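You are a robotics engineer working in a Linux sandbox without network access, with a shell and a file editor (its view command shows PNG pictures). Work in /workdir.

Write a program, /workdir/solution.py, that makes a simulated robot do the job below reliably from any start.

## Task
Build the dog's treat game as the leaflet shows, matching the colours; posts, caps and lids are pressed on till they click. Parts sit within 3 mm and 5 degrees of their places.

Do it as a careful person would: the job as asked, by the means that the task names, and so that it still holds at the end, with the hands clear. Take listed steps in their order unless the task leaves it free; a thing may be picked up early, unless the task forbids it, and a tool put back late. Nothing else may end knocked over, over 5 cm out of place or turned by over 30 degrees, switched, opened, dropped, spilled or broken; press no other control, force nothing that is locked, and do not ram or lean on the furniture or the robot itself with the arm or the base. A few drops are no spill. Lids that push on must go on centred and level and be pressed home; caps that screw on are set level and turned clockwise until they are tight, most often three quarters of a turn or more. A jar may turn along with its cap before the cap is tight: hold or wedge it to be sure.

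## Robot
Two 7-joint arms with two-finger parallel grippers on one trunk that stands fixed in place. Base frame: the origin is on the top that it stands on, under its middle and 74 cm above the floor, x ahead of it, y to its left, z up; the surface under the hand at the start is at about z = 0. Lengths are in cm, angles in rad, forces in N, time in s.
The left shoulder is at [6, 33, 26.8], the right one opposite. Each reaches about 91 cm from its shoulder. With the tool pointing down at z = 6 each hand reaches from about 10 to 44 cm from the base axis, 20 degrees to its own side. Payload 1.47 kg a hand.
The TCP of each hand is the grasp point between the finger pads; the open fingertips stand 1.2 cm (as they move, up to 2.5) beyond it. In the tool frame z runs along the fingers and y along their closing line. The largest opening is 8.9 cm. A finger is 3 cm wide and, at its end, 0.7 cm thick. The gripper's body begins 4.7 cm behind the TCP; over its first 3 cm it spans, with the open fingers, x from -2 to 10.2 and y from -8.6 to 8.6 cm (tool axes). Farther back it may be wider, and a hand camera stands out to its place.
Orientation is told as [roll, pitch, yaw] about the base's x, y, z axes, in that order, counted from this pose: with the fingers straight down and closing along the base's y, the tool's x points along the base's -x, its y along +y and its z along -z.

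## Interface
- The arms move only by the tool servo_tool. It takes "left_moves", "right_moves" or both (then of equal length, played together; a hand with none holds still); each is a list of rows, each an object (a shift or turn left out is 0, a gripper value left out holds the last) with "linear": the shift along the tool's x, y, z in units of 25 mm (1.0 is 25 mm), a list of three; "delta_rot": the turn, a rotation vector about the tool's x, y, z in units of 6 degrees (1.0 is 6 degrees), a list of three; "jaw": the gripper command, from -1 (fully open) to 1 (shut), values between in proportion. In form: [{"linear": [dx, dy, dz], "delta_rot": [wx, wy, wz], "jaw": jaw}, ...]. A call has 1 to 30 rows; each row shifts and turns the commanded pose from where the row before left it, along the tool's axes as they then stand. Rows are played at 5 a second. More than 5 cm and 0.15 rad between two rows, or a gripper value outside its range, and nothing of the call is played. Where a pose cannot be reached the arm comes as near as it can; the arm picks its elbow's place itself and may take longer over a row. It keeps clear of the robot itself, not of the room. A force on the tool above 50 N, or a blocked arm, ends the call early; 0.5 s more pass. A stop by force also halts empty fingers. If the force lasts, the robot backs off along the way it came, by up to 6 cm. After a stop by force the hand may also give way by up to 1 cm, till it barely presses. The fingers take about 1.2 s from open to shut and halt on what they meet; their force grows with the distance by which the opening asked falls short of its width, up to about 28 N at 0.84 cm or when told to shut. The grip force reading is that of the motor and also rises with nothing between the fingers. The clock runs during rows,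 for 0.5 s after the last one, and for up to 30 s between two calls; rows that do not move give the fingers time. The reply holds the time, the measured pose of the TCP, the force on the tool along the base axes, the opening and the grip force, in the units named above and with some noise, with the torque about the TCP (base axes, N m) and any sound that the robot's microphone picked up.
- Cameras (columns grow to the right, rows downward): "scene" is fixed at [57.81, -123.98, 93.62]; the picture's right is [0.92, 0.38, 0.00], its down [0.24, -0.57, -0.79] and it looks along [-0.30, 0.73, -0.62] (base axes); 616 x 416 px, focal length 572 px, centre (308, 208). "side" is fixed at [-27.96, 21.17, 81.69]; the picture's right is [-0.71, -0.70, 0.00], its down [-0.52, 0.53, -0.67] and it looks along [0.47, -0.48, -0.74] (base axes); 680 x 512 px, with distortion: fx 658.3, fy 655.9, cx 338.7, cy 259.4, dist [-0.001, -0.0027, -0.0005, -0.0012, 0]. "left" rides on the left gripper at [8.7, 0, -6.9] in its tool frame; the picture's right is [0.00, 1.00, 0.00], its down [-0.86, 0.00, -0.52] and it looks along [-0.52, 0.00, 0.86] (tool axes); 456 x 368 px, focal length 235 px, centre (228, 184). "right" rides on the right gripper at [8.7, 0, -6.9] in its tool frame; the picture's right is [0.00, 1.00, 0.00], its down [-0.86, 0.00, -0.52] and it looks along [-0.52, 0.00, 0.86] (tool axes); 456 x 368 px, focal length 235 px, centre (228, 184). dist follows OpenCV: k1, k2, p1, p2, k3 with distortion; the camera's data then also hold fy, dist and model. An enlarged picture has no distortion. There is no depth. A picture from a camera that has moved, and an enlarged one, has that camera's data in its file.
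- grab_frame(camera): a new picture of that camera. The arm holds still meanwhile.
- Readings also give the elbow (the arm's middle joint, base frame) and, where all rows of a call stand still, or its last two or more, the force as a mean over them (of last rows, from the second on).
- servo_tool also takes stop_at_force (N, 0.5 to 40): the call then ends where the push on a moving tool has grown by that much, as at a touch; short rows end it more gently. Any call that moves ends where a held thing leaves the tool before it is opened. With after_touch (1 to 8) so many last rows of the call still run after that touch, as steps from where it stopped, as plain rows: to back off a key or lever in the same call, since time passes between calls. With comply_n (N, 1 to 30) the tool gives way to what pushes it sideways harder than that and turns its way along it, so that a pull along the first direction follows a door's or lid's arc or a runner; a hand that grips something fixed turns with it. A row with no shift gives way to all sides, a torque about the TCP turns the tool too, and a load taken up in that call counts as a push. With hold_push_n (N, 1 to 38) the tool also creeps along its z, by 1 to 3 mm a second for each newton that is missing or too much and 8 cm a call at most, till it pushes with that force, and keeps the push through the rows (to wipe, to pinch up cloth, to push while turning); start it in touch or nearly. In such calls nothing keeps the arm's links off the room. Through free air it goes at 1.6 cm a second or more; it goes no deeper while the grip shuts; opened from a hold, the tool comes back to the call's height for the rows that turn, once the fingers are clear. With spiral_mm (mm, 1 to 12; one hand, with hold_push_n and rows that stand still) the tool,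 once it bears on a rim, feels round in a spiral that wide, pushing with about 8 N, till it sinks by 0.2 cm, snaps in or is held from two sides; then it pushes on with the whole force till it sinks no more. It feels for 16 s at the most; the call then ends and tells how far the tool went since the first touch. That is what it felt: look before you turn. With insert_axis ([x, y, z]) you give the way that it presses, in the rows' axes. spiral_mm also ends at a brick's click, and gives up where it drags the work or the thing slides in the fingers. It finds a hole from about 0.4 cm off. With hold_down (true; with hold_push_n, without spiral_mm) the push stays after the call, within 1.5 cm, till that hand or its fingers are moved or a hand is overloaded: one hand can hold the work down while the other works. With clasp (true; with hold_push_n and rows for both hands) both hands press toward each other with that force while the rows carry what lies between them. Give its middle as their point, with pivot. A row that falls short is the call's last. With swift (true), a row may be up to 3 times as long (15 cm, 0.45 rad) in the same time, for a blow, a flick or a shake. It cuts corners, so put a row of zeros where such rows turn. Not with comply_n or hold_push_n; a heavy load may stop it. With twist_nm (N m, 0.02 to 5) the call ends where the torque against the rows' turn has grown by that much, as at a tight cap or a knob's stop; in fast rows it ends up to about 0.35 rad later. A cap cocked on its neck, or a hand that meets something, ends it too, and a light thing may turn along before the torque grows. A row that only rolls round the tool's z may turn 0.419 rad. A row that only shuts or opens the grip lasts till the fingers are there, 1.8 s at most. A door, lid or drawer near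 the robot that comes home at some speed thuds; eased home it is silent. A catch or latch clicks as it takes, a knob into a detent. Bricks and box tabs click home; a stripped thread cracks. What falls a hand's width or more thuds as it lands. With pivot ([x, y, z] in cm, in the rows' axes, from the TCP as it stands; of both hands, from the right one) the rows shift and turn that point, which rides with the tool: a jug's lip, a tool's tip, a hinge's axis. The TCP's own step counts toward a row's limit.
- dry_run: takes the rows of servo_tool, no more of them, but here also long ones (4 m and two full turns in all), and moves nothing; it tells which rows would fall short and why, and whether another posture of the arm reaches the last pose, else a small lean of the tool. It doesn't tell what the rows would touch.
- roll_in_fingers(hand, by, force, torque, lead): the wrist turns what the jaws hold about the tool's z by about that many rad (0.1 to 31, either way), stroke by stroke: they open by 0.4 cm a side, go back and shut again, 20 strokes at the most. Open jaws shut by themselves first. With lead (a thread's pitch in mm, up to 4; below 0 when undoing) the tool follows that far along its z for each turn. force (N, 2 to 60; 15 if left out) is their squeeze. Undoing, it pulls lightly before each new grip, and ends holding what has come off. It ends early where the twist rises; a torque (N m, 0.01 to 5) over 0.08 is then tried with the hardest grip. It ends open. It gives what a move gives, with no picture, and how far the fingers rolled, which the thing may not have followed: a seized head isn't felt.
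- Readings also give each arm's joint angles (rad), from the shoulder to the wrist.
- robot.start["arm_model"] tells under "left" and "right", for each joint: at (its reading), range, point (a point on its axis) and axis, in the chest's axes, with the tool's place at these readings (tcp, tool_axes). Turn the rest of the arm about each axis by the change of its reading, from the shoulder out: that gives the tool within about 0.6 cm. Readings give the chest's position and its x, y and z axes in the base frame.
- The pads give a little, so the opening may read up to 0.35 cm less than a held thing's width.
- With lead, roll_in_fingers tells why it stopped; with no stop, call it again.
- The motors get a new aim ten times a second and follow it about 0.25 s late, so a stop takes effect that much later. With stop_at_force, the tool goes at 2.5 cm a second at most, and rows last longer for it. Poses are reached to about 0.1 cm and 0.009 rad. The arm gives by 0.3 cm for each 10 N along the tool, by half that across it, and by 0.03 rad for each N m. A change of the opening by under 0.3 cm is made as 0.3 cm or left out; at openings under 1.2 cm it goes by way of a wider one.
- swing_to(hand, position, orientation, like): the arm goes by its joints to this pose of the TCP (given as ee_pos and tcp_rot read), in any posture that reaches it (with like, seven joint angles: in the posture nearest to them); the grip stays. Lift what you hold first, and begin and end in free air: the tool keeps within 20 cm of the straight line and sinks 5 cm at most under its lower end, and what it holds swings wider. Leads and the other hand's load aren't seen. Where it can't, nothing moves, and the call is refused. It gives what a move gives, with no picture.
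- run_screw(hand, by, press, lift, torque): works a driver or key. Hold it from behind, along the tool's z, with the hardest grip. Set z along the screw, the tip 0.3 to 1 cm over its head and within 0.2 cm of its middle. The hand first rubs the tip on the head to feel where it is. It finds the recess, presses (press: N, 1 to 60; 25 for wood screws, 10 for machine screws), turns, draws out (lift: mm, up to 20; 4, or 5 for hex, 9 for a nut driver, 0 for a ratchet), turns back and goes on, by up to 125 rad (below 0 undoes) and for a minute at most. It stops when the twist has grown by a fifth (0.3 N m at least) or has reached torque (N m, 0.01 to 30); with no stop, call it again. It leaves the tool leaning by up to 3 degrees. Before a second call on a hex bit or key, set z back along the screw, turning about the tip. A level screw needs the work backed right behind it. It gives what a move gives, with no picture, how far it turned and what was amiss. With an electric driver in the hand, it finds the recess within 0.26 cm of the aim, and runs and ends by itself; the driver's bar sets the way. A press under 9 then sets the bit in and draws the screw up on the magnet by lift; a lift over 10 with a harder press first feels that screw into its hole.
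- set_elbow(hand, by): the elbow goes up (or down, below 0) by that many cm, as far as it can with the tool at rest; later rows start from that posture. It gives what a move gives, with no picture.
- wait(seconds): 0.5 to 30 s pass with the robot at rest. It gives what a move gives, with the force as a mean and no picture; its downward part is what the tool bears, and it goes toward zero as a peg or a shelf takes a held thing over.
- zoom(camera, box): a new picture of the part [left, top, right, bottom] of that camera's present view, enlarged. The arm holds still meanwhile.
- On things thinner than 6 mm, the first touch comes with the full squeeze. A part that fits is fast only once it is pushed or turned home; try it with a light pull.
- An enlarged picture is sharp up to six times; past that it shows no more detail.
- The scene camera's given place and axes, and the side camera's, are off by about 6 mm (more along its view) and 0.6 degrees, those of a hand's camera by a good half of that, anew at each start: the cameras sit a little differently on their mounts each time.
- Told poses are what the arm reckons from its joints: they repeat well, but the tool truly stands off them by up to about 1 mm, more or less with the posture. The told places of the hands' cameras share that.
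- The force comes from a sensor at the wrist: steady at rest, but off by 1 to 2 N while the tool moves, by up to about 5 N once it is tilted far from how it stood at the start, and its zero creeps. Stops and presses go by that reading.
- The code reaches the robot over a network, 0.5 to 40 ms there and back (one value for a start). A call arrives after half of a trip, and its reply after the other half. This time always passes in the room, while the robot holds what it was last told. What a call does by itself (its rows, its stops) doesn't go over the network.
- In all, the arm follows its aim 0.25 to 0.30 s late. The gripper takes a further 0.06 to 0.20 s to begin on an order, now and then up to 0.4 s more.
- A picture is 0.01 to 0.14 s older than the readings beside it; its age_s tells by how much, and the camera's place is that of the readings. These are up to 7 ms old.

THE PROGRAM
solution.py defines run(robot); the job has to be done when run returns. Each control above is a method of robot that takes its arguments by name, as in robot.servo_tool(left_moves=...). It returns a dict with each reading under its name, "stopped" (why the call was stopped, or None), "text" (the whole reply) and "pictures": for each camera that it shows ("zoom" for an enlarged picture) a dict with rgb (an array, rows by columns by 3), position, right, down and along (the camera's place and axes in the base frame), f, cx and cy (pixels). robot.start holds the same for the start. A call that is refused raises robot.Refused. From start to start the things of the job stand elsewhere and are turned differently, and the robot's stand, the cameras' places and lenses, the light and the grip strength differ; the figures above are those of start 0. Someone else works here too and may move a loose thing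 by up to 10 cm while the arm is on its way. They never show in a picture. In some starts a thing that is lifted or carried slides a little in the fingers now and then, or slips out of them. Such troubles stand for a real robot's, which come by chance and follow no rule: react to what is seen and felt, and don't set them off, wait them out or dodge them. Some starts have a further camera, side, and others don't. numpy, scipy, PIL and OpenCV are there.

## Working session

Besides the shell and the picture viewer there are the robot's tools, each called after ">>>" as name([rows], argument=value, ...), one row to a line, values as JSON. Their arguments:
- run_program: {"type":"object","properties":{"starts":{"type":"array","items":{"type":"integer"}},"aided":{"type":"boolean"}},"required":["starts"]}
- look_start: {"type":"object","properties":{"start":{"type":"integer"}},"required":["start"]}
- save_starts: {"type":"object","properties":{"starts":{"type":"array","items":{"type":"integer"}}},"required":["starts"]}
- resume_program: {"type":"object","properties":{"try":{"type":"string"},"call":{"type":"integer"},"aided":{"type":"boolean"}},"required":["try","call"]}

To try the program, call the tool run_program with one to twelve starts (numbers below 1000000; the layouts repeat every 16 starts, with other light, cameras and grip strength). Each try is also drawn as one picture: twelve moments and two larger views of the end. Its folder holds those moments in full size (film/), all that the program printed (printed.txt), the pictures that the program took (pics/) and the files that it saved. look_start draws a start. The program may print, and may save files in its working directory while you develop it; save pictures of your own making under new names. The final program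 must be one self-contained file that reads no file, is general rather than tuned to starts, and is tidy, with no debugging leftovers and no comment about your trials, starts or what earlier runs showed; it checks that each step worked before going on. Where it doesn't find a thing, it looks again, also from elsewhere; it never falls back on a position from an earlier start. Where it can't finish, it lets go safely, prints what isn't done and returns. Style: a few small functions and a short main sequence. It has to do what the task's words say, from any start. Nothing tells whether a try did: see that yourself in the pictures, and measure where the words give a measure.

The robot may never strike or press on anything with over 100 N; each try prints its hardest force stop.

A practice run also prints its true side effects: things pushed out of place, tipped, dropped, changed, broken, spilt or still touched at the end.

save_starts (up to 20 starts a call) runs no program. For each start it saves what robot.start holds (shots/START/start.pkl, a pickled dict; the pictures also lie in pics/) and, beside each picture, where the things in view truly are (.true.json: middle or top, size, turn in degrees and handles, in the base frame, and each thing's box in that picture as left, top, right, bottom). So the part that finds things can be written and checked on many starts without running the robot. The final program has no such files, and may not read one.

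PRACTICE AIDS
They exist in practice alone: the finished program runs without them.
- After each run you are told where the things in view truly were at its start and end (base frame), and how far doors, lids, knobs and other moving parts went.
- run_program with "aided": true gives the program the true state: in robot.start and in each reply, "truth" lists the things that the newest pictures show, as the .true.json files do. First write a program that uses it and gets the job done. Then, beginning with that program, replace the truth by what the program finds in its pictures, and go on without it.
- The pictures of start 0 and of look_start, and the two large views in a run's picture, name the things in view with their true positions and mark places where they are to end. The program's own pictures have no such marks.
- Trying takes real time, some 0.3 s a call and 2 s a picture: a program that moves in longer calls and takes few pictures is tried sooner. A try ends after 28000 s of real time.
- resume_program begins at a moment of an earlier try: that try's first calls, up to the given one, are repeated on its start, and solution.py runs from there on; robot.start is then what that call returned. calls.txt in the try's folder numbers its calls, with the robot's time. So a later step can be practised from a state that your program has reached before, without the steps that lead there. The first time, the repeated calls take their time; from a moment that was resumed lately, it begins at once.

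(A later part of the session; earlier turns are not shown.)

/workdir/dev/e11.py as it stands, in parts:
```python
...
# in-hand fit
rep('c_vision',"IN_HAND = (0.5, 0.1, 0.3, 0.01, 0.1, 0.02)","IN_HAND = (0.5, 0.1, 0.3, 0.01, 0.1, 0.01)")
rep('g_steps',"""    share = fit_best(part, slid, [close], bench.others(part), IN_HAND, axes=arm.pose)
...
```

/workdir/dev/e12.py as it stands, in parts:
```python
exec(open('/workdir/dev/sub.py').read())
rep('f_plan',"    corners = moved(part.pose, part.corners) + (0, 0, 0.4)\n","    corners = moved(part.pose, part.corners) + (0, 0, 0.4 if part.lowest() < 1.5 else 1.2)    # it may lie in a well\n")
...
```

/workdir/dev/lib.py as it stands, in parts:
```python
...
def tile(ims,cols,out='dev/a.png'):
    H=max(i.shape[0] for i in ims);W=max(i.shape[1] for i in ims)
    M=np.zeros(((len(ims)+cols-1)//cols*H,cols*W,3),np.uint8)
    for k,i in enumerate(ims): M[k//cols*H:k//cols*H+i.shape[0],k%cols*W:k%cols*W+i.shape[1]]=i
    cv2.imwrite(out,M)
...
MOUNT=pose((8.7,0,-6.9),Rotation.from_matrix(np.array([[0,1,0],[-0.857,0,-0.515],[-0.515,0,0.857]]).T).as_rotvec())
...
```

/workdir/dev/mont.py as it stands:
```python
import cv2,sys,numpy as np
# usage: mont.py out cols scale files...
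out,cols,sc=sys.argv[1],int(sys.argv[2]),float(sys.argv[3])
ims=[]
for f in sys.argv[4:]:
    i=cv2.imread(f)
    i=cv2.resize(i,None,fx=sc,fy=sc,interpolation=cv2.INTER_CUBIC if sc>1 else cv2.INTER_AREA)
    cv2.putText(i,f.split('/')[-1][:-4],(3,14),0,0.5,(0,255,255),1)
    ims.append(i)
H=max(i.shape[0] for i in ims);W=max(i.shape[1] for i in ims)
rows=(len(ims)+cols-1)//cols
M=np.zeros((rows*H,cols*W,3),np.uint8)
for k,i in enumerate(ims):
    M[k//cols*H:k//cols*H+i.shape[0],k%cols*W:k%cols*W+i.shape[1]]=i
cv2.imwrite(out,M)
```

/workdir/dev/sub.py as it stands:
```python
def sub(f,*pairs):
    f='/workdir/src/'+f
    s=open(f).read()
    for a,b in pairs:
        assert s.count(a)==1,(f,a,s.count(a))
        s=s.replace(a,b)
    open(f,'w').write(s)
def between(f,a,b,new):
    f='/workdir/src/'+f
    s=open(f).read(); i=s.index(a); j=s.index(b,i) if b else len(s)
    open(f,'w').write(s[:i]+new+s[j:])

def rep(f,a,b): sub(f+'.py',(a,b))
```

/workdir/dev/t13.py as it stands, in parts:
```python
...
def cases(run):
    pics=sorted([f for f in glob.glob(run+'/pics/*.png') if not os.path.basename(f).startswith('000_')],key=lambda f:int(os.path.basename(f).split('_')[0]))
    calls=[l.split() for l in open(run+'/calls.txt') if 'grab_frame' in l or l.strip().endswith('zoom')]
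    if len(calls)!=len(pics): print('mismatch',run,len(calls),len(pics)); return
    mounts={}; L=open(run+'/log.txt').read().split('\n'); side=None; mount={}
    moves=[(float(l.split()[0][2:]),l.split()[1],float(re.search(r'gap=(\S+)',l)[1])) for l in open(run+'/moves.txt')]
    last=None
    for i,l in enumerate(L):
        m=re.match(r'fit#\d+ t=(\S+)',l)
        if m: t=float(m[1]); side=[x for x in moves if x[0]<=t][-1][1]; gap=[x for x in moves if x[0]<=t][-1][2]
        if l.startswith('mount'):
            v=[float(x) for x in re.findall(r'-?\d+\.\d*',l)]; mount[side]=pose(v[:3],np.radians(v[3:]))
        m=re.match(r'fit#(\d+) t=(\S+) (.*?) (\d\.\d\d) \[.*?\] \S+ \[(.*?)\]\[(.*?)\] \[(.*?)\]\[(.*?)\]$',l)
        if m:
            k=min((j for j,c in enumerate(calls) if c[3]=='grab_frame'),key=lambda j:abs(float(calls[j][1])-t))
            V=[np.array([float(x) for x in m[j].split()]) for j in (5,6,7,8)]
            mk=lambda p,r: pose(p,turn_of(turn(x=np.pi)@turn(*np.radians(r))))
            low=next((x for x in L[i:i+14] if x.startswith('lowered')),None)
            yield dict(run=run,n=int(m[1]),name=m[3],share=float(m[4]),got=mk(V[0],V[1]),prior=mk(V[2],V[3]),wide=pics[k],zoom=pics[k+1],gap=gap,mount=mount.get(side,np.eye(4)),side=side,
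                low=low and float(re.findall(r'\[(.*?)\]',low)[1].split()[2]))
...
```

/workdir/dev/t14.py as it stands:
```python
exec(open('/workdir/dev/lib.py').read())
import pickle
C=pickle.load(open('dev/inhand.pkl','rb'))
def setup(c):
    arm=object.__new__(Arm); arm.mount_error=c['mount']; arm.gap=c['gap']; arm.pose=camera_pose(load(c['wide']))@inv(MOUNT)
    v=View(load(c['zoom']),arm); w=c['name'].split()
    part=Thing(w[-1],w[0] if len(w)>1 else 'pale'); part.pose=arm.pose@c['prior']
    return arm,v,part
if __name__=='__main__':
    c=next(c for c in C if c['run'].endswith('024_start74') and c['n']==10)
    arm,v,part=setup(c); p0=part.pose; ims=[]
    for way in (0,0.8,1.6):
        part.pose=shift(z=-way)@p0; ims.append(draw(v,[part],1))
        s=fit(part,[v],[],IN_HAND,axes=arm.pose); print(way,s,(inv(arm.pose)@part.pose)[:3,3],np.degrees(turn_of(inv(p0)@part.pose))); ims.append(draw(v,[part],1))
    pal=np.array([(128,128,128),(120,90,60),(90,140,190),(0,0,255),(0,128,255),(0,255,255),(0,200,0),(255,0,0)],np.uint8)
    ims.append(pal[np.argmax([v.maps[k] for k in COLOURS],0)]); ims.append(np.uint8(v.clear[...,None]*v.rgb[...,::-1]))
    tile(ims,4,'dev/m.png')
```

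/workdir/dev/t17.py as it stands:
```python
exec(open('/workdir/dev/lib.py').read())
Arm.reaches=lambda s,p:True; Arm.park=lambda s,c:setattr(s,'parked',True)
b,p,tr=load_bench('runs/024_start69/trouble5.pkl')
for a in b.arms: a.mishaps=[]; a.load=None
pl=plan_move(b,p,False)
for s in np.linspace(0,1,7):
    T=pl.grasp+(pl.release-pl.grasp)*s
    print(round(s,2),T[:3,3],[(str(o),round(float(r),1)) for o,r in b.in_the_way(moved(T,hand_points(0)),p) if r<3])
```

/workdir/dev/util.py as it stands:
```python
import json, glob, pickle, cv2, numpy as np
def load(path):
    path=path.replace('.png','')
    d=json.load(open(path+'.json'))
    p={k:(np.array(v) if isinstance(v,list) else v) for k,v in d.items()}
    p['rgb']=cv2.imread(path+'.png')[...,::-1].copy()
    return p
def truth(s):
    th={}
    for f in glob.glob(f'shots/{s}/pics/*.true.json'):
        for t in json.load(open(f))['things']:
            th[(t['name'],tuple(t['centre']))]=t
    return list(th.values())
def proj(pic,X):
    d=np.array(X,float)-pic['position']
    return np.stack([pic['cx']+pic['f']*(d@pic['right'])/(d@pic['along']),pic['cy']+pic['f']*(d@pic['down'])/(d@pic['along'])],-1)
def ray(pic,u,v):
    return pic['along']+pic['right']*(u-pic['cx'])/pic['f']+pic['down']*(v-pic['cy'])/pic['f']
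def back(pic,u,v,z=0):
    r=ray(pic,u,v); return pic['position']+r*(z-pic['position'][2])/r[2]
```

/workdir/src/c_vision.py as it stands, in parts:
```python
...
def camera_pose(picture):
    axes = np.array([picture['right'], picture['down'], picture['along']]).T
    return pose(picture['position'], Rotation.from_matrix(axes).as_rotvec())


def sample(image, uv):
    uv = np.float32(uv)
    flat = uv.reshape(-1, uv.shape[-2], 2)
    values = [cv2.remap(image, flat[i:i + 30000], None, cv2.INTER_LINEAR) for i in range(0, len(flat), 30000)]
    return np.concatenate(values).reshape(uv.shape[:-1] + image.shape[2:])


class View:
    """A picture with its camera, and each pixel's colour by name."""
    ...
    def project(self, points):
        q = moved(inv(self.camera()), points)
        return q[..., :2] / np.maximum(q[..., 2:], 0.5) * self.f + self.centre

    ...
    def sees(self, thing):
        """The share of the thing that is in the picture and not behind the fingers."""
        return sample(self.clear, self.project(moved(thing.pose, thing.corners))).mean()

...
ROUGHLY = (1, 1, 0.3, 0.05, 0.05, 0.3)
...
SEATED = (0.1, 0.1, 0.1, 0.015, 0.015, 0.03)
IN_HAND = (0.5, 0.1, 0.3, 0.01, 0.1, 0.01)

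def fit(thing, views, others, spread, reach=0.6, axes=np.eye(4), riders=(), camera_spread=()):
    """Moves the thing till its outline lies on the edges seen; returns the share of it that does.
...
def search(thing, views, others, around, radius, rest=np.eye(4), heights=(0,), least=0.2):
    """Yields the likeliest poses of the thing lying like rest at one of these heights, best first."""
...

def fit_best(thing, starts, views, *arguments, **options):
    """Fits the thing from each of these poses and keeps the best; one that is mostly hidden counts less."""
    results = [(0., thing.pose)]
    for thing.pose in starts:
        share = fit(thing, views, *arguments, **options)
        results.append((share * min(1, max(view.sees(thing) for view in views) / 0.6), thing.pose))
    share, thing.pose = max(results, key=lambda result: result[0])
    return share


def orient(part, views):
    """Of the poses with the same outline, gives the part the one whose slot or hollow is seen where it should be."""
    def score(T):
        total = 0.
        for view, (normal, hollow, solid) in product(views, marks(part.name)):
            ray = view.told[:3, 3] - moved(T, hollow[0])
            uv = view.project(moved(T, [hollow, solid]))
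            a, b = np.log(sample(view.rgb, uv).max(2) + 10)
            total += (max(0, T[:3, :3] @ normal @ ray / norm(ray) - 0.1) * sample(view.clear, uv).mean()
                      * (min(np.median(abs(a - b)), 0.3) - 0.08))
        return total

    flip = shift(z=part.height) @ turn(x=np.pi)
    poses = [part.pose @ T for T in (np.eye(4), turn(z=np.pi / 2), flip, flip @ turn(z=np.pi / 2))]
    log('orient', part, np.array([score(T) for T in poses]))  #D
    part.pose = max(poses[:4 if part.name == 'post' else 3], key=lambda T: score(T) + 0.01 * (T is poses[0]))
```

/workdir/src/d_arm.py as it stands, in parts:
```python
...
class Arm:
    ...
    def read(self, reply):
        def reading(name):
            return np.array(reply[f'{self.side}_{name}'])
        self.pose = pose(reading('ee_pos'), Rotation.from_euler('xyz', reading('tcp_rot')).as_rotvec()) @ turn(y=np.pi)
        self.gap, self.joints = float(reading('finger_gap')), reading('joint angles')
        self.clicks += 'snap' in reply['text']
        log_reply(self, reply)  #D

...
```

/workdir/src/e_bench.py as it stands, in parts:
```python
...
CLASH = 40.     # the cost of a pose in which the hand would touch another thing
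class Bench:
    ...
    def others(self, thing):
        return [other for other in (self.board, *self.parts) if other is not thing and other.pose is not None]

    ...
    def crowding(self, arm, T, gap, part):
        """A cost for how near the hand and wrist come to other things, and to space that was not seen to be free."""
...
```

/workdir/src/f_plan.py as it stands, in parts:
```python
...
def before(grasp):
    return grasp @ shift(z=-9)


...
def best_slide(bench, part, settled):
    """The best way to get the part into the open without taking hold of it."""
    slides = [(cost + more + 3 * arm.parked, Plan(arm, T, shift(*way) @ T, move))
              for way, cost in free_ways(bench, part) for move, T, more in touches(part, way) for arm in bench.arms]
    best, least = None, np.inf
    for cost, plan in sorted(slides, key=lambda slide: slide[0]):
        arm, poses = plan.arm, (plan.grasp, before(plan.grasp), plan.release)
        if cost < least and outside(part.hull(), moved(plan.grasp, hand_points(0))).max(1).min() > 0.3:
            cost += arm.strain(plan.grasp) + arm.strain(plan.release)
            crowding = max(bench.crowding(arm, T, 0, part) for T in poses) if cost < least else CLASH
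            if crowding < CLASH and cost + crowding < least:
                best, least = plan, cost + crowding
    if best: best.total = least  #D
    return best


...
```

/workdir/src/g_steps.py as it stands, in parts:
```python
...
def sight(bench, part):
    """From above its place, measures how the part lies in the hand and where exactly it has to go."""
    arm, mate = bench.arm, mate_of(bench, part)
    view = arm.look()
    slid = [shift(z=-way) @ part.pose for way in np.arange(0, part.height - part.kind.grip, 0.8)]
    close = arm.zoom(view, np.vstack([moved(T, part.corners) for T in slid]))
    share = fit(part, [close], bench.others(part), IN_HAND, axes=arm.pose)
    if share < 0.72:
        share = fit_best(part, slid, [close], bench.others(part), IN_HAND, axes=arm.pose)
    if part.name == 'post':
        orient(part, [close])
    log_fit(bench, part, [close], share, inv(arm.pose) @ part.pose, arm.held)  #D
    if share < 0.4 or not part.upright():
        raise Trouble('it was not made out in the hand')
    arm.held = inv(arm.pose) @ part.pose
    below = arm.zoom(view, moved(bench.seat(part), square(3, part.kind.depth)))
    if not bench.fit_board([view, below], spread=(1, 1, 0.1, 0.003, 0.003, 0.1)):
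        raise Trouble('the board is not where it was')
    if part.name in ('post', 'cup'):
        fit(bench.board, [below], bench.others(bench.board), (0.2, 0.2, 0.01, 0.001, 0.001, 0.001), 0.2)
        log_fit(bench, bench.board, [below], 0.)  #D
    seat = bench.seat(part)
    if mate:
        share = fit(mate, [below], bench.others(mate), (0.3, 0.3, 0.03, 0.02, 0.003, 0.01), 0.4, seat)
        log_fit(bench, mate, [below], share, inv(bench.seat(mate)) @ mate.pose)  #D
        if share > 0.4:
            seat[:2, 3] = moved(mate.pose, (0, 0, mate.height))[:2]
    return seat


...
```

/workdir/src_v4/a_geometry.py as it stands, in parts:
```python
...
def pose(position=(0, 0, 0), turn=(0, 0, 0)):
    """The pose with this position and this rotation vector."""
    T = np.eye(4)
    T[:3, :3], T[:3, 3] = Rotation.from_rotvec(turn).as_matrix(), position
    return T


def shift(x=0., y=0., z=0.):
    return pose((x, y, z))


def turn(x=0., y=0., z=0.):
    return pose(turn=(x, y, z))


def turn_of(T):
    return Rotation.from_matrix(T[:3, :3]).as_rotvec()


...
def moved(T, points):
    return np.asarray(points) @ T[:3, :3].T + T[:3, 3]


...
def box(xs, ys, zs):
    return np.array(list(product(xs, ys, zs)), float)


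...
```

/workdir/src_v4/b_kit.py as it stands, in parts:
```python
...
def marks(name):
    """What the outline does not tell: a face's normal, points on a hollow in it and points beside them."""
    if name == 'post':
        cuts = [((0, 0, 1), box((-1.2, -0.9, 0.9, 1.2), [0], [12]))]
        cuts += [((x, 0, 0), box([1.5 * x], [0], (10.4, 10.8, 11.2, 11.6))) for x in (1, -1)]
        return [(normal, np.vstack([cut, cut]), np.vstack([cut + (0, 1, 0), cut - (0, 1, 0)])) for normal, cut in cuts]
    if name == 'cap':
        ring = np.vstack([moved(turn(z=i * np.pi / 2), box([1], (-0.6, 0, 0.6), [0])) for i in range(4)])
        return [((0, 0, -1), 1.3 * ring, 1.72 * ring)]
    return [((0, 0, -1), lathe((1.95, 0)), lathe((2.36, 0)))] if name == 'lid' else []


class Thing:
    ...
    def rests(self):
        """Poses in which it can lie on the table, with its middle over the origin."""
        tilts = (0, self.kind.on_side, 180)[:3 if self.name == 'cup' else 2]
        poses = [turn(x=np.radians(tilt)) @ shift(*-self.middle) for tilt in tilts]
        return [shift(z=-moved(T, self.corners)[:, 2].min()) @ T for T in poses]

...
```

View /workdir/dev/m.png

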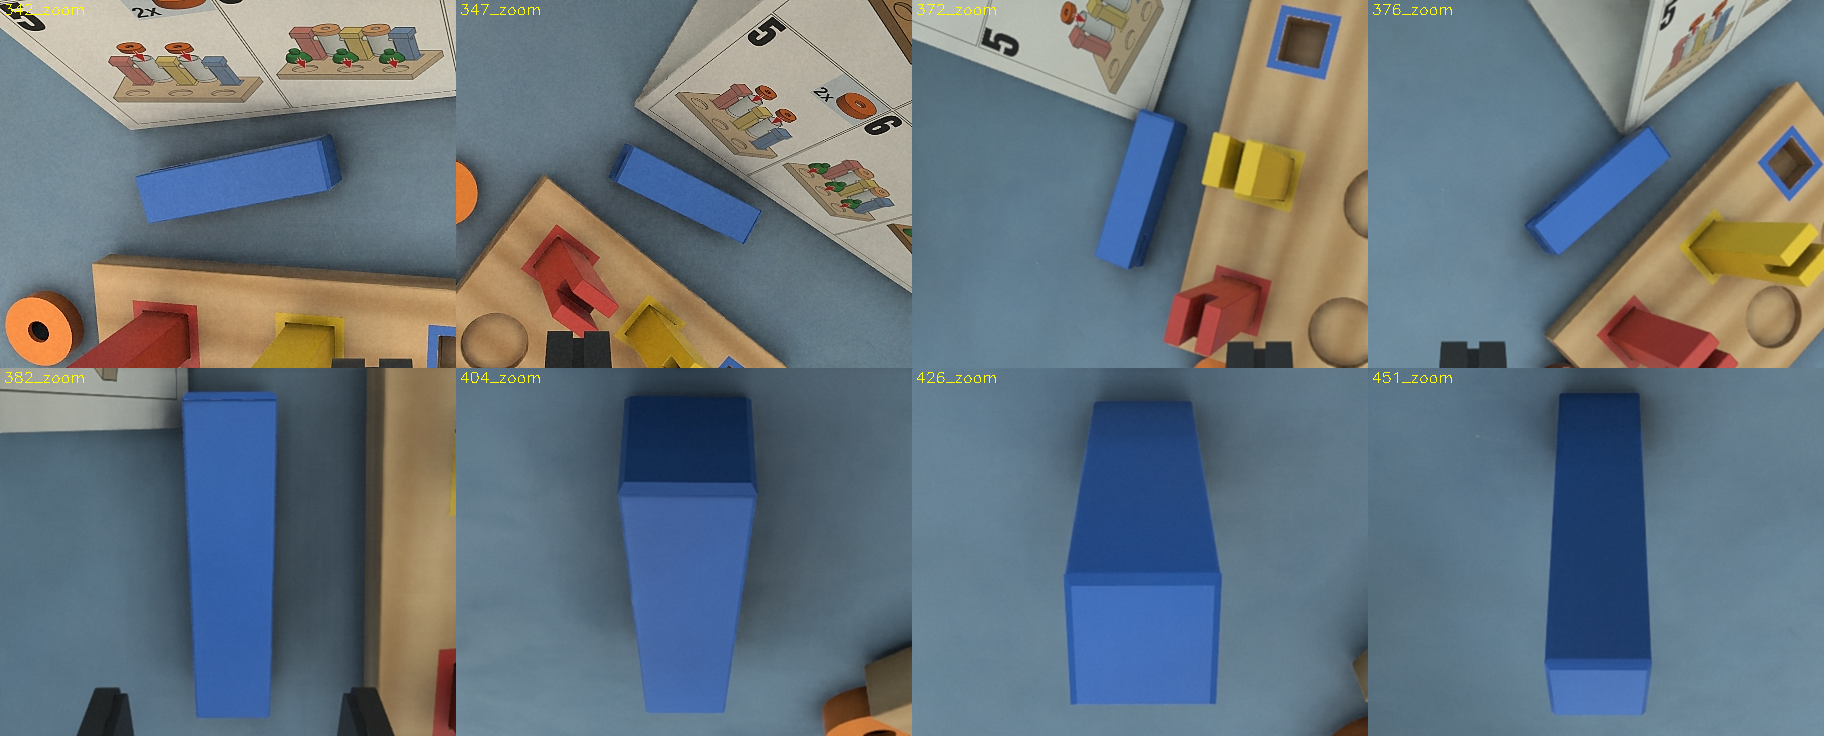

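```bash
cd /workdir && cat > dev/t18.py <<'E'
exec(open('/workdir/dev/lib.py').read())
import re
from multiprocessing import Pool
_log=log
def log(*a): pass
def cases(run):
    pics=sorted([f for f in glob.glob(run+'/pics/*.png') if not os.path.basename(f).startswith('000_')],key=lambda f:int(os.path.basename(f).split('_')[0]))
    calls=[l.split() for l in open(run+'/calls.txt') if 'grab_frame' in l or l.strip().endswith('zoom')][-len(pics):]
    moves=[(float(l.split()[0][2:]),l.split()[1],float(re.search(r'gap=(\S+)',l)[1])) for l in open(run+'/moves.txt')]
    for l in open(run+'/log.txt'):
        m=re.match(r'fit#(\d+) t=(\S+) (\w+) post (\d\.\d\d) \[(.*?)\] (\S+)(.*)$',l)
        if not m: continue
        c=np.array([float(x) for x in m[5].split()]); t=float(m[2])
        if c[2]>4.5 or float(m[4])<0.7: continue
        k=min((j for j,q in enumerate(calls) if q[3]=='grab_frame'),key=lambda j:abs(float(calls[j][1])-t))
        gap=[x for x in moves if x[0]<=t][-1][2]
        yield dict(run=run,n=int(m[1]),colour=m[3],c=c,gap=gap,pics=[(pics[j],pics[j+1]) for j in ((k-2,k) if m[7].strip() else (k,))])
def scores(part,views,new):
    def score(T):
        total=0.
        for view,(normal,hollow,solid) in product(views,marks(part.name)):
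            ray=view.told[:3,3]-moved(T,hollow[0]); uv=view.project(moved(T,[hollow,solid]))
            a,b=np.log(sample(view.rgb,uv).max(2)+10)
            if new: b=np.tile(b.reshape(2,-1).mean(0),2)
            total+=max(0,T[:3,:3]@normal@ray/norm(ray)-0.1)*sample(view.clear,uv).mean()*(min(np.median(abs(a-b)),0.3)-0.08)
        return total
    flip=shift(z=part.height)@turn(x=np.pi)
    return np.array([score(part.pose@T) for T in (np.eye(4),turn(z=np.pi/2),flip,flip@turn(z=np.pi/2))])
def one(c):
    views=[]
    for w,z in c['pics']:
        arm=object.__new__(Arm); arm.mount_error=np.eye(4); arm.gap=c['gap']; arm.pose=camera_pose(load(w))@inv(MOUNT); views.append(View(load(z),arm))
    p=Thing('post',c['colour']); rest=p.rests()[1]
    starts=[pose(c['c']-(0,0,1.486))@turn(z=y)@rest for y in np.arange(0,np.pi,np.pi/18)]
    def ev(T): return sum(sample(v.maps[c['colour']],v.project(moved(T,box((-1,1),(-1,1),(0.5,2,10,11.5))))).mean() for v in views)
    p.pose=max(starts,key=ev); fit(p,views,[],ROUGHLY,reach=1.2); s=fit(p,views,[],ROUGHLY)
    return s,scores(p,views,0),scores(p,views,1)
if __name__=='__main__':
    C=[c for run in sorted(glob.glob('runs/02[4-7]_*')) for c in cases(run)]
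    with Pool(2) as P: O=P.map(one,C)
    for c,(s,a,b) in zip(C,O):
        m=lambda x:max(x[:2])-max(x[2:])
        if s>0.5 and (min(abs(m(a)),abs(m(b)))<0.04 or m(a)*m(b)<0): print(c['run'][5:],c['n'],c['colour'],len(c['pics']),f'{s:.2f}',a,b,f'{m(a):.3f} {m(b):.3f}')
    print(len(C))
E
OMP_NUM_THREADS=1 timeout 550 python3 dev/t18.py
```

```text
024_start67 12 yellow 2 0.77 [ 0.02 -0.15  0.   -0.11] [ 0.01 -0.15  0.   -0.11] 0.017 0.009
024_start67 13 yellow 1 0.98 [ 0.   -0.06  0.   -0.06] [ 0.   -0.06  0.   -0.06] 0.000 0.000
024_start68 17 yellow 1 0.99 [ 0.   -0.07  0.   -0.06] [ 0.   -0.07  0.   -0.06] 0.000 0.000
024_start68 18 yellow 1 0.97 [-0.01 -0.08  0.   -0.02] [-0.02 -0.08  0.   -0.02] -0.008 -0.018
024_start69 27 blue 2 0.81 [ 0.   -0.12  0.01 -0.13] [-0.01 -0.13  0.   -0.13] -0.006 -0.007
024_start69 28 blue 1 0.99 [ 0.   -0.06  0.   -0.02] [-0.02 -0.06  0.   -0.02] 0.002 -0.023
024_start69 30 blue 2 0.79 [ 0.   -0.12  0.01 -0.13] [-0.01 -0.12 -0.01 -0.13] -0.008 0.003
024_start69 31 blue 1 0.92 [ 0.   -0.06  0.   -0.05] [ 0.   -0.06  0.   -0.05] 0.000 0.000
024_start69 33 blue 2 0.83 [ 0.   -0.12  0.01 -0.12] [-0.   -0.13 -0.01 -0.12] -0.008 0.004
024_start69 34 blue 1 0.99 [-0.   -0.07  0.   -0.04] [-0.01 -0.07  0.   -0.03] -0.001 -0.009
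024_start69 36 blue 2 0.84 [ 0.   -0.12  0.01 -0.13] [-0.01 -0.13 -0.01 -0.14] -0.009 -0.002
024_start69 37 blue 1 1.00 [-0.02 -0.07  0.   -0.02] [-0.02 -0.08  0.   -0.02] -0.022 -0.017
024_start69 38 blue 1 0.96 [ 0.   -0.02  0.02 -0.07] [ 0.   -0.02  0.01 -0.07] -0.022 -0.006
024_start69 40 blue 2 0.89 [ 0.   -0.13  0.01 -0.12] [-0.01 -0.13 -0.   -0.12] -0.006 -0.008
024_start69 41 blue 1 1.00 [-0.01 -0.07  0.   -0.02] [-0.02 -0.07  0.   -0.02] -0.011 -0.016
024_start69 43 blue 2 0.66 [ 0.   -0.12  0.01 -0.11] [-0.01 -0.13  0.01 -0.12] -0.006 -0.019
024_start69 44 blue 1 0.95 [ 0.   -0.04  0.   -0.06] [ 0.   -0.04  0.   -0.07] -0.003 -0.005
024_start69 45 blue 1 1.00 [ 0.   -0.02  0.   -0.07] [ 0.   -0.02 -0.03 -0.07] -0.002 0.034
024_start69 48 blue 1 0.97 [-0.   -0.06  0.   -0.02] [-0.02 -0.07  0.   -0.02] -0.003 -0.018
024_start71 31 yellow 2 0.62 [ 0.02 -0.09  0.02 -0.12] [-0.   -0.11 -0.   -0.13] -0.004 0.001
024_start71 42 blue 1 0.80 [ 0.02 -0.06  0.   -0.04] [ 0.02 -0.07  0.   -0.04] 0.022 0.017
024_start71 43 blue 1 0.97 [ 0.   -0.02  0.01 -0.07] [ 0.   -0.02  0.01 -0.08] -0.014 -0.006
024_start73 5 red 2 0.85 [ 0.06 -0.13  0.05 -0.11] [-0.03 -0.13  0.06 -0.11] 0.006 -0.090
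024_start73 6 red 1 0.93 [ 0.   -0.06  0.   -0.07] [ 0.   -0.06  0.   -0.07] 0.000 0.000
024_start73 8 red 2 0.86 [ 0.03 -0.13  0.04 -0.11] [-0.04 -0.13  0.03 -0.11] -0.007 -0.070
024_start73 9 red 1 0.96 [ 0.   -0.06  0.   -0.07] [ 0.   -0.06  0.   -0.07] 0.000 0.000
024_start73 11 red 2 0.92 [ 0.04 -0.13  0.03 -0.11] [-0.03 -0.13  0.03 -0.11] 0.011 -0.063
024_start73 12 red 1 1.00 [ 0.   -0.07  0.   -0.02] [-0.05 -0.07  0.   -0.02] 0.001 -0.049
024_start73 16 red 1 0.97 [ 0.   -0.02  0.03 -0.08] [ 0.   -0.02  0.01 -0.08] -0.026 -0.006
024_start73 29 yellow 2 0.60 [ 0.06 -0.13 -0.   -0.12] [ 0.01 -0.13 -0.   -0.12] 0.065 0.009
024_start73 30 yellow 1 0.93 [ 0.02 -0.07  0.   -0.02] [-0.   -0.07  0.   -0.02] 0.017 -0.002
024_start73 39 blue 1 0.99 [-0.01 -0.08  0.   -0.02] [-0.02 -0.08  0.   -0.03] -0.006 -0.019
024_start73 42 blue 1 0.95 [ 0.   -0.07  0.   -0.05] [ 0.   -0.07  0.   -0.06] 0.000 0.000
024_start74 30 blue 1 0.85 [ 0.   -0.06  0.   -0.06] [ 0.   -0.07  0.   -0.05] 0.000 0.000
027_start69 2 blue 2 0.71 [ 0.   -0.12  0.   -0.13] [-0.01 -0.13 -0.01 -0.13] -0.002 0.003
027_start69 5 blue 2 0.88 [ 0.01 -0.12  0.02 -0.13] [-0.02 -0.12 -0.01 -0.13] -0.006 -0.010
027_start69 6 blue 1 0.99 [ 0.   -0.07  0.   -0.06] [ 0.   -0.07  0.   -0.06] 0.000 0.000
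027_start69 7 blue 1 0.99 [-0.01 -0.07  0.   -0.02] [-0.04 -0.08  0.   -0.02] -0.007 -0.040
027_start69 10 blue 1 0.97 [ 0.   -0.05  0.01 -0.07] [ 0.   -0.05  0.   -0.07] -0.012 -0.001
027_start69 12 blue 2 0.86 [ 0.   -0.13  0.03 -0.13] [-0.01 -0.13 -0.   -0.13] -0.023 -0.009
027_start69 13 blue 1 1.00 [-0.02 -0.07  0.   -0.02] [-0.05 -0.08  0.   -0.02] -0.020 -0.047
027_start69 14 blue 1 0.99 [ 0.   -0.06  0.   -0.07] [ 0.   -0.06  0.   -0.06] 0.000 0.000
027_start69 16 blue 2 0.96 [ 0.01 -0.11  0.03 -0.11] [-0.03 -0.12  0.01 -0.11] -0.023 -0.031
027_start69 17 blue 1 0.97 [ 0.   -0.02 -0.   -0.07] [ 0.   -0.02  0.01 -0.08] 0.005 -0.013
88
```

```bash
cd /workdir && cat > dev/e13.py <<'E'
exec(open('/workdir/dev/sub.py').read())
rep('b_kit',"""        return [(normal, np.vstack([cut, cut]), np.vstack([cut + (0, 1, 0), cut - (0, 1, 0)])) for normal, cut in cuts]""",
"""        return [(normal, cut, cut + (0, 1, 0), cut - (0, 1, 0)) for normal, cut in cuts]""")
rep('c_vision',"""        for view, (normal, hollow, solid) in product(views, marks(part.name)):
            ray = view.told[:3, 3] - moved(T, hollow[0])
            uv = view.project(moved(T, [hollow, solid]))
            a, b = np.log(sample(view.rgb, uv).max(2) + 10)
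            total += (max(0, T[:3, :3] @ normal @ ray / norm(ray) - 0.1) * sample(view.clear, uv).mean()
                      * (min(np.median(abs(a - b)), 0.3) - 0.08))
""","""        for view, (normal, *points) in product(views, marks(part.name)):
            ray = view.told[:3, 3] - moved(T, points[0][0])
            uv = view.project(moved(T, points))
            hollow, *beside = np.log(sample(view.rgb, uv).max(2) + 10)
            total += (max(0, T[:3, :3] @ normal @ ray / norm(ray) - 0.1) * sample(view.clear, uv).mean()
                      * (min(np.median(abs((hollow - beside).sum(0))), 0.3) - 0.08))
""")
rep('f_plan',"""        arm, poses = plan.arm, (plan.grasp, before(plan.grasp), plan.release)
""","""        arm, poses = plan.arm, [before(plan.grasp), *np.linspace(plan.grasp, plan.release, 9)]
""")
rep('f_plan',"""            crowding = max(bench.crowding(arm, T, 0, part) for T in poses) if cost < least else CLASH
            if crowding < CLASH and cost + crowding < least:
                best, least = plan, cost + crowding
""","""            if cost < least and all(bench.crowding(arm, T, 0, part) < min(CLASH / 2, least - cost) for T in poses):
                best, least = plan, cost + max(bench.crowding(arm, T, 0, part) for T in poses)
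""")
E
python3 dev/e13.py; python3 - <<'E'
s=open('/workdir/dev/t18.py').read()
i=s.index("def scores("); j=s.index("def one(")
s=s[:i]+'''def scores(part,views,new):
    global log
    out=[]; log=lambda *a: out.append(a[2]); T=part.pose; orient(part,views); part.pose=T; log=lambda *a:None
    return out[0]
'''+s[j:]
s=s.replace("return s,scores(p,views,0),scores(p,views,1)","r=scores(p,views,0); return s,r,r").replace(",a,b,f'{m(a):.3f} {m(b):.3f}')",",a,f'{m(a):.3f}')")
open('/workdir/dev/t18.py','w').write(s)
E
OMP_NUM_THREADS=1 timeout 550 python3 dev/t18.py; python3 dev/t17.py
```

```text
024_start67 13 yellow 1 0.98 [ 0.   -0.06  0.   -0.06] 0.000
024_start68 17 yellow 1 0.99 [ 0.   -0.06  0.   -0.06] 0.000
024_start68 18 yellow 1 0.97 [ 0.02 -0.08  0.   -0.02] 0.021
024_start69 27 blue 2 0.81 [-0.   -0.12  0.02 -0.11] -0.018
024_start69 28 blue 1 0.99 [ 0.01 -0.03  0.   -0.02] 0.012
024_start69 30 blue 2 0.79 [-0.   -0.1  -0.   -0.11] 0.002
024_start69 31 blue 1 0.92 [ 0.   -0.06  0.   -0.04] 0.000
024_start69 33 blue 2 0.83 [ 0.   -0.11 -0.   -0.09] 0.004
024_start69 34 blue 1 0.99 [ 0.01 -0.05  0.   -0.03] 0.013
024_start69 36 blue 2 0.84 [-0.01 -0.11 -0.   -0.13] -0.007
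024_start69 37 blue 1 1.00 [ 0.02 -0.07  0.   -0.02] 0.023
024_start69 40 blue 2 0.89 [-0.01 -0.12  0.01 -0.1 ] -0.019
024_start69 41 blue 1 1.00 [ 0.02 -0.06  0.   -0.02] 0.024
024_start69 43 blue 2 0.66 [ 0.   -0.11  0.04 -0.1 ] -0.036
024_start69 44 blue 1 0.95 [ 0.   -0.03  0.02 -0.06] -0.021
024_start69 45 blue 1 1.00 [ 0.   -0.01 -0.01 -0.05] 0.011
024_start69 48 blue 1 0.97 [ 0.01 -0.06  0.   -0.02] 0.011
024_start71 31 yellow 2 0.62 [ 0.02 -0.1   0.04 -0.11] -0.022
024_start71 42 blue 1 0.80 [ 0.03 -0.06  0.   -0.04] 0.034
024_start73 6 red 1 0.93 [ 0.   -0.05  0.   -0.06] 0.000
024_start73 9 red 1 0.96 [ 0.   -0.05  0.   -0.06] 0.000
024_start73 29 yellow 2 0.60 [ 0.03 -0.1  -0.   -0.11] 0.037
024_start73 39 blue 1 0.99 [-0.   -0.06  0.   -0.03] -0.004
024_start73 42 blue 1 0.95 [ 0.   -0.07  0.   -0.06] 0.000
024_start74 30 blue 1 0.85 [ 0.   -0.06  0.   -0.05] 0.000
027_start69 2 blue 2 0.71 [-0.   -0.12 -0.01 -0.12] 0.002
027_start69 5 blue 2 0.88 [-0.01 -0.11  0.02 -0.12] -0.029
027_start69 6 blue 1 0.99 [ 0.   -0.07  0.   -0.05] 0.000
027_start69 7 blue 1 0.99 [-0.03 -0.07  0.   -0.02] -0.034
027_start69 10 blue 1 0.97 [ 0.   -0.05  0.01 -0.07] -0.007
027_start69 12 blue 2 0.86 [-0.01 -0.13  0.01 -0.12] -0.020
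027_start69 13 blue 1 1.00 [-0.04 -0.07  0.   -0.02] -0.037
027_start69 14 blue 1 0.99 [ 0.   -0.05  0.   -0.05] 0.000
88
plan blue post right 26.28 drag [41.94  0.38  6.25 -1.95 -0.28  0.11] [48.33  0.64  6.25 -2.21 -0.24  0.18]
0.0 [ 44.9  -17.32   6.25] [('red post', 2.8)]
0.17 [ 44.9  -15.15   6.25] [('red post', 2.8)]
0.33 [ 44.9  -12.99   6.25] [('red post', 2.8)]
0.5 [ 44.9  -10.82   6.25] [('red post', 2.9)]
0.67 [44.9  -8.65  6.25] []
0.83 [44.9  -6.49  6.25] []
1.0 [44.9  -4.32  6.25] []
```

```bash
cd /workdir && grep "^fit#1[789]" runs/026_start68/log.txt | cut -c1-150; python3 dev/mont.py dev/m.png 3 1.3 runs/026_start68/fit0{17,18,19,21,25,30}.jpg
```

```text
fit#17 t=942.8 tube 0.79 [ 30.32 -76.07   5.01] 128.51 [ 30.32 -76.06   0.01][ -0.05  -0.14 128.51]
fit#18 t=951.5 tube 0.77 [ 30.27 -76.11   5.05] 128.66
fit#19 t=971.3 tube 0.65 [ 29.03 -21.16  19.26] -82.32 [0.12 0.06 8.96][ -0.11   0.55 178.98] [0.05 0.03 8.89][ -0.19   0.32 179.86]
```

View /workdir/dev/m.png

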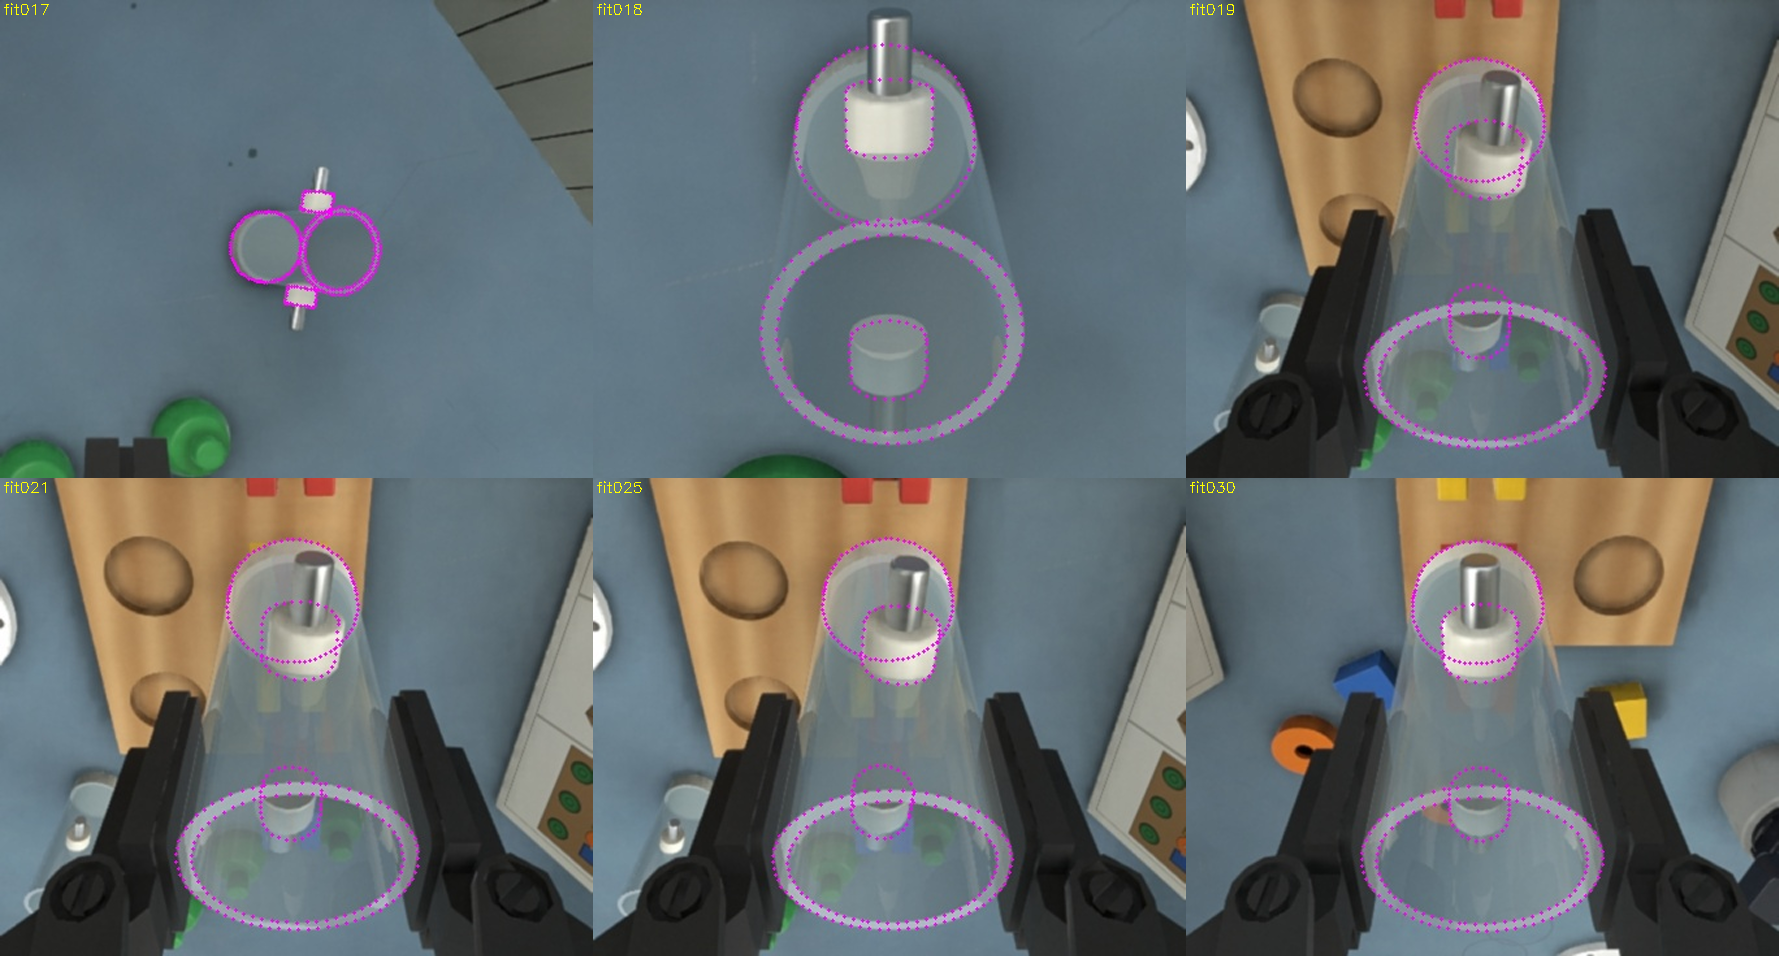

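```bash
cd /workdir && cat > dev/e14.py <<'E'
exec(open('/workdir/dev/sub.py').read())
rep('c_vision',"IN_HAND = (0.5, 0.1, 0.3, 0.01, 0.1, 0.01)","IN_HAND = (0.5, 0.1, 0.3, 0.01, 0.1, 0.015)\nROLLS_IN_HAND = (0.5, 0.1, 0.3, 0.015, 0.1, 0.15)")
rep('g_steps',"""    share = fit(part, [close], bench.others(part), IN_HAND, axes=arm.pose)
    if share < 0.72:
        share = fit_best(part, slid, [close], bench.others(part), IN_HAND, axes=arm.pose)
""","""    spread = ROLLS_IN_HAND if part.name == 'tube' else IN_HAND
    share = fit_best(part, slid, [close], bench.others(part), spread, axes=arm.pose)
""")
between('c_vision.py',"def fit_best(","def orient(",'''def fit_best(thing, starts, views, *arguments, **options):
    """Fits the thing from each of these poses and keeps the best, or the first if that is nearly as good."""
    results = [(0., 0., thing.pose)]
    for i, thing.pose in enumerate(starts):
        share = fit(thing, views, *arguments, **options)
        share *= min(1, max(view.sees(thing) for view in views) / 0.6)
        results.append((share * (1 if i else 1.1), share, thing.pose))
    _, share, thing.pose = max(results, key=lambda result: result[0])
    return share


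''')
rep('c_vision',"score(T) + 0.01 * (T is poses[0])","score(T) + 0.007 * (T is poses[0])")
E
python3 dev/e14.py; sed -i "s/if len(calls)!=len(pics): print('mismatch',run,len(calls),len(pics)); return/calls=calls[-len(pics):]/" dev/t13.py; python3 dev/t13.py | tail -3; cat > dev/t19.py <<'E'
exec(open('/workdir/dev/t14.py').read().split("if __name__")[0])
for c in C:
    if c['name']!='tube': continue
    arm,v,part=setup(c); p0=part.pose; out=[]
    for yaw in (0,0.12,-0.12):
        part.pose=p0@turn(z=yaw); s=fit(part,[v],[],ROLLS_IN_HAND,axes=arm.pose)
        out.append((s,np.degrees(turn_of(inv(p0)@part.pose))))
    if max(abs(o[1][2]) for o in out)>1.5 or (c['low'] or 0)>-20: print(c['run'][5:],c['n'],c['low'],*[f'{s:.2f} {r}' for s,r in out])
E
python3 dev/t19.py
```

```text
024_start72 58 yellow cap 0.98 [-0.14 -0.03  0.47] [-0.12 -0.89 -0.37] -11.28
024_start72 81 orange lid 0.82 [ 0.12 -0.04 -0.42] [-0.36  0.02  0.56] -8.49
024_start74 10 yellow post 0.8 [-0.2  -0.04  0.86] [-0.01  1.49 -2.26] -8.81
017_start0 26 1.96 0.80 [ 0.08  0.19 -5.95] 0.66 [0.13 0.18 8.86] 0.80 [ 0.08  0.19 -5.96]
017_start0 28 -25.71 0.76 [-0.09  0.03 -3.65] 0.76 [-0.09  0.04 -3.64] 0.76 [-0.09  0.04 -3.66]
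018_start10 62 None 0.26 [ 0.55  3.32 -0.32] 0.27 [0.82 3.53 2.01] 0.26 [ 0.61  3.08 -0.45]
018_start13 31 1.93 0.74 [-0.49  0.87  2.99] 0.74 [-0.51  0.88  3.02] 0.74 [-0.47  0.88  2.94]
018_start13 33 -25.92 0.74 [0.21 0.05 3.48] 0.74 [0.19 0.06 3.53] 0.74 [0.23 0.05 3.45]
018_start13 41 None 0.24 [-0.65  4.58  9.75] 0.18 [-0.69  0.45 11.87] 0.17 [ -0.17   1.12 -14.68]
018_start14 56 -26.13 0.78 [ 0.13  0.26 -5.4 ] 0.78 [ 0.13  0.25 -5.39] 0.78 [ 0.13  0.25 -5.41]
020_start50 22 -25.82 0.76 [-0.08  0.1   5.04] 0.76 [-0.08  0.1   5.04] 0.76 [-0.08  0.1   5.03]
020_start62 22 -25.81 0.76 [ 0.06 -0.13 -2.88] 0.76 [ 0.08 -0.14 -2.87] 0.75 [ 0.05 -0.14 -2.9 ]
024_start68 56 2.33 0.75 [ 0.06  0.12 -0.01] 0.75 [ 0.06  0.12 -0.01] 0.75 [ 0.06  0.12 -0.02]
024_start68 58 -25.86 0.77 [-0.04 -0.09  3.73] 0.76 [-0.04 -0.09  3.74] 0.77 [-0.04 -0.09  3.74]
024_start71 56 -26.16 0.74 [ 0.    0.17 -5.22] 0.74 [ 0.    0.17 -5.21] 0.74 [-0.    0.17 -5.23]
026_start68 19 1.7 0.74 [ 0.11  0.06 -4.17] 0.73 [ 0.11  0.06 -4.15] 0.74 [ 0.11  0.06 -4.18]
026_start68 21 1.67 0.75 [-0.07  0.07 -3.28] 0.65 [-0.06  0.07  2.83] 0.75 [-0.07  0.07 -3.3 ]
026_start68 23 0.32 0.74 [-0.02  1.18 -2.4 ] 0.74 [-0.02  1.18 -2.39] 0.74 [-0.03  1.18 -2.4 ]
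026_start68 25 0.74 0.73 [-0.07  0.44 -0.51] 0.73 [-0.06  0.44 -0.49] 0.73 [-0.07  0.44 -0.51]
```

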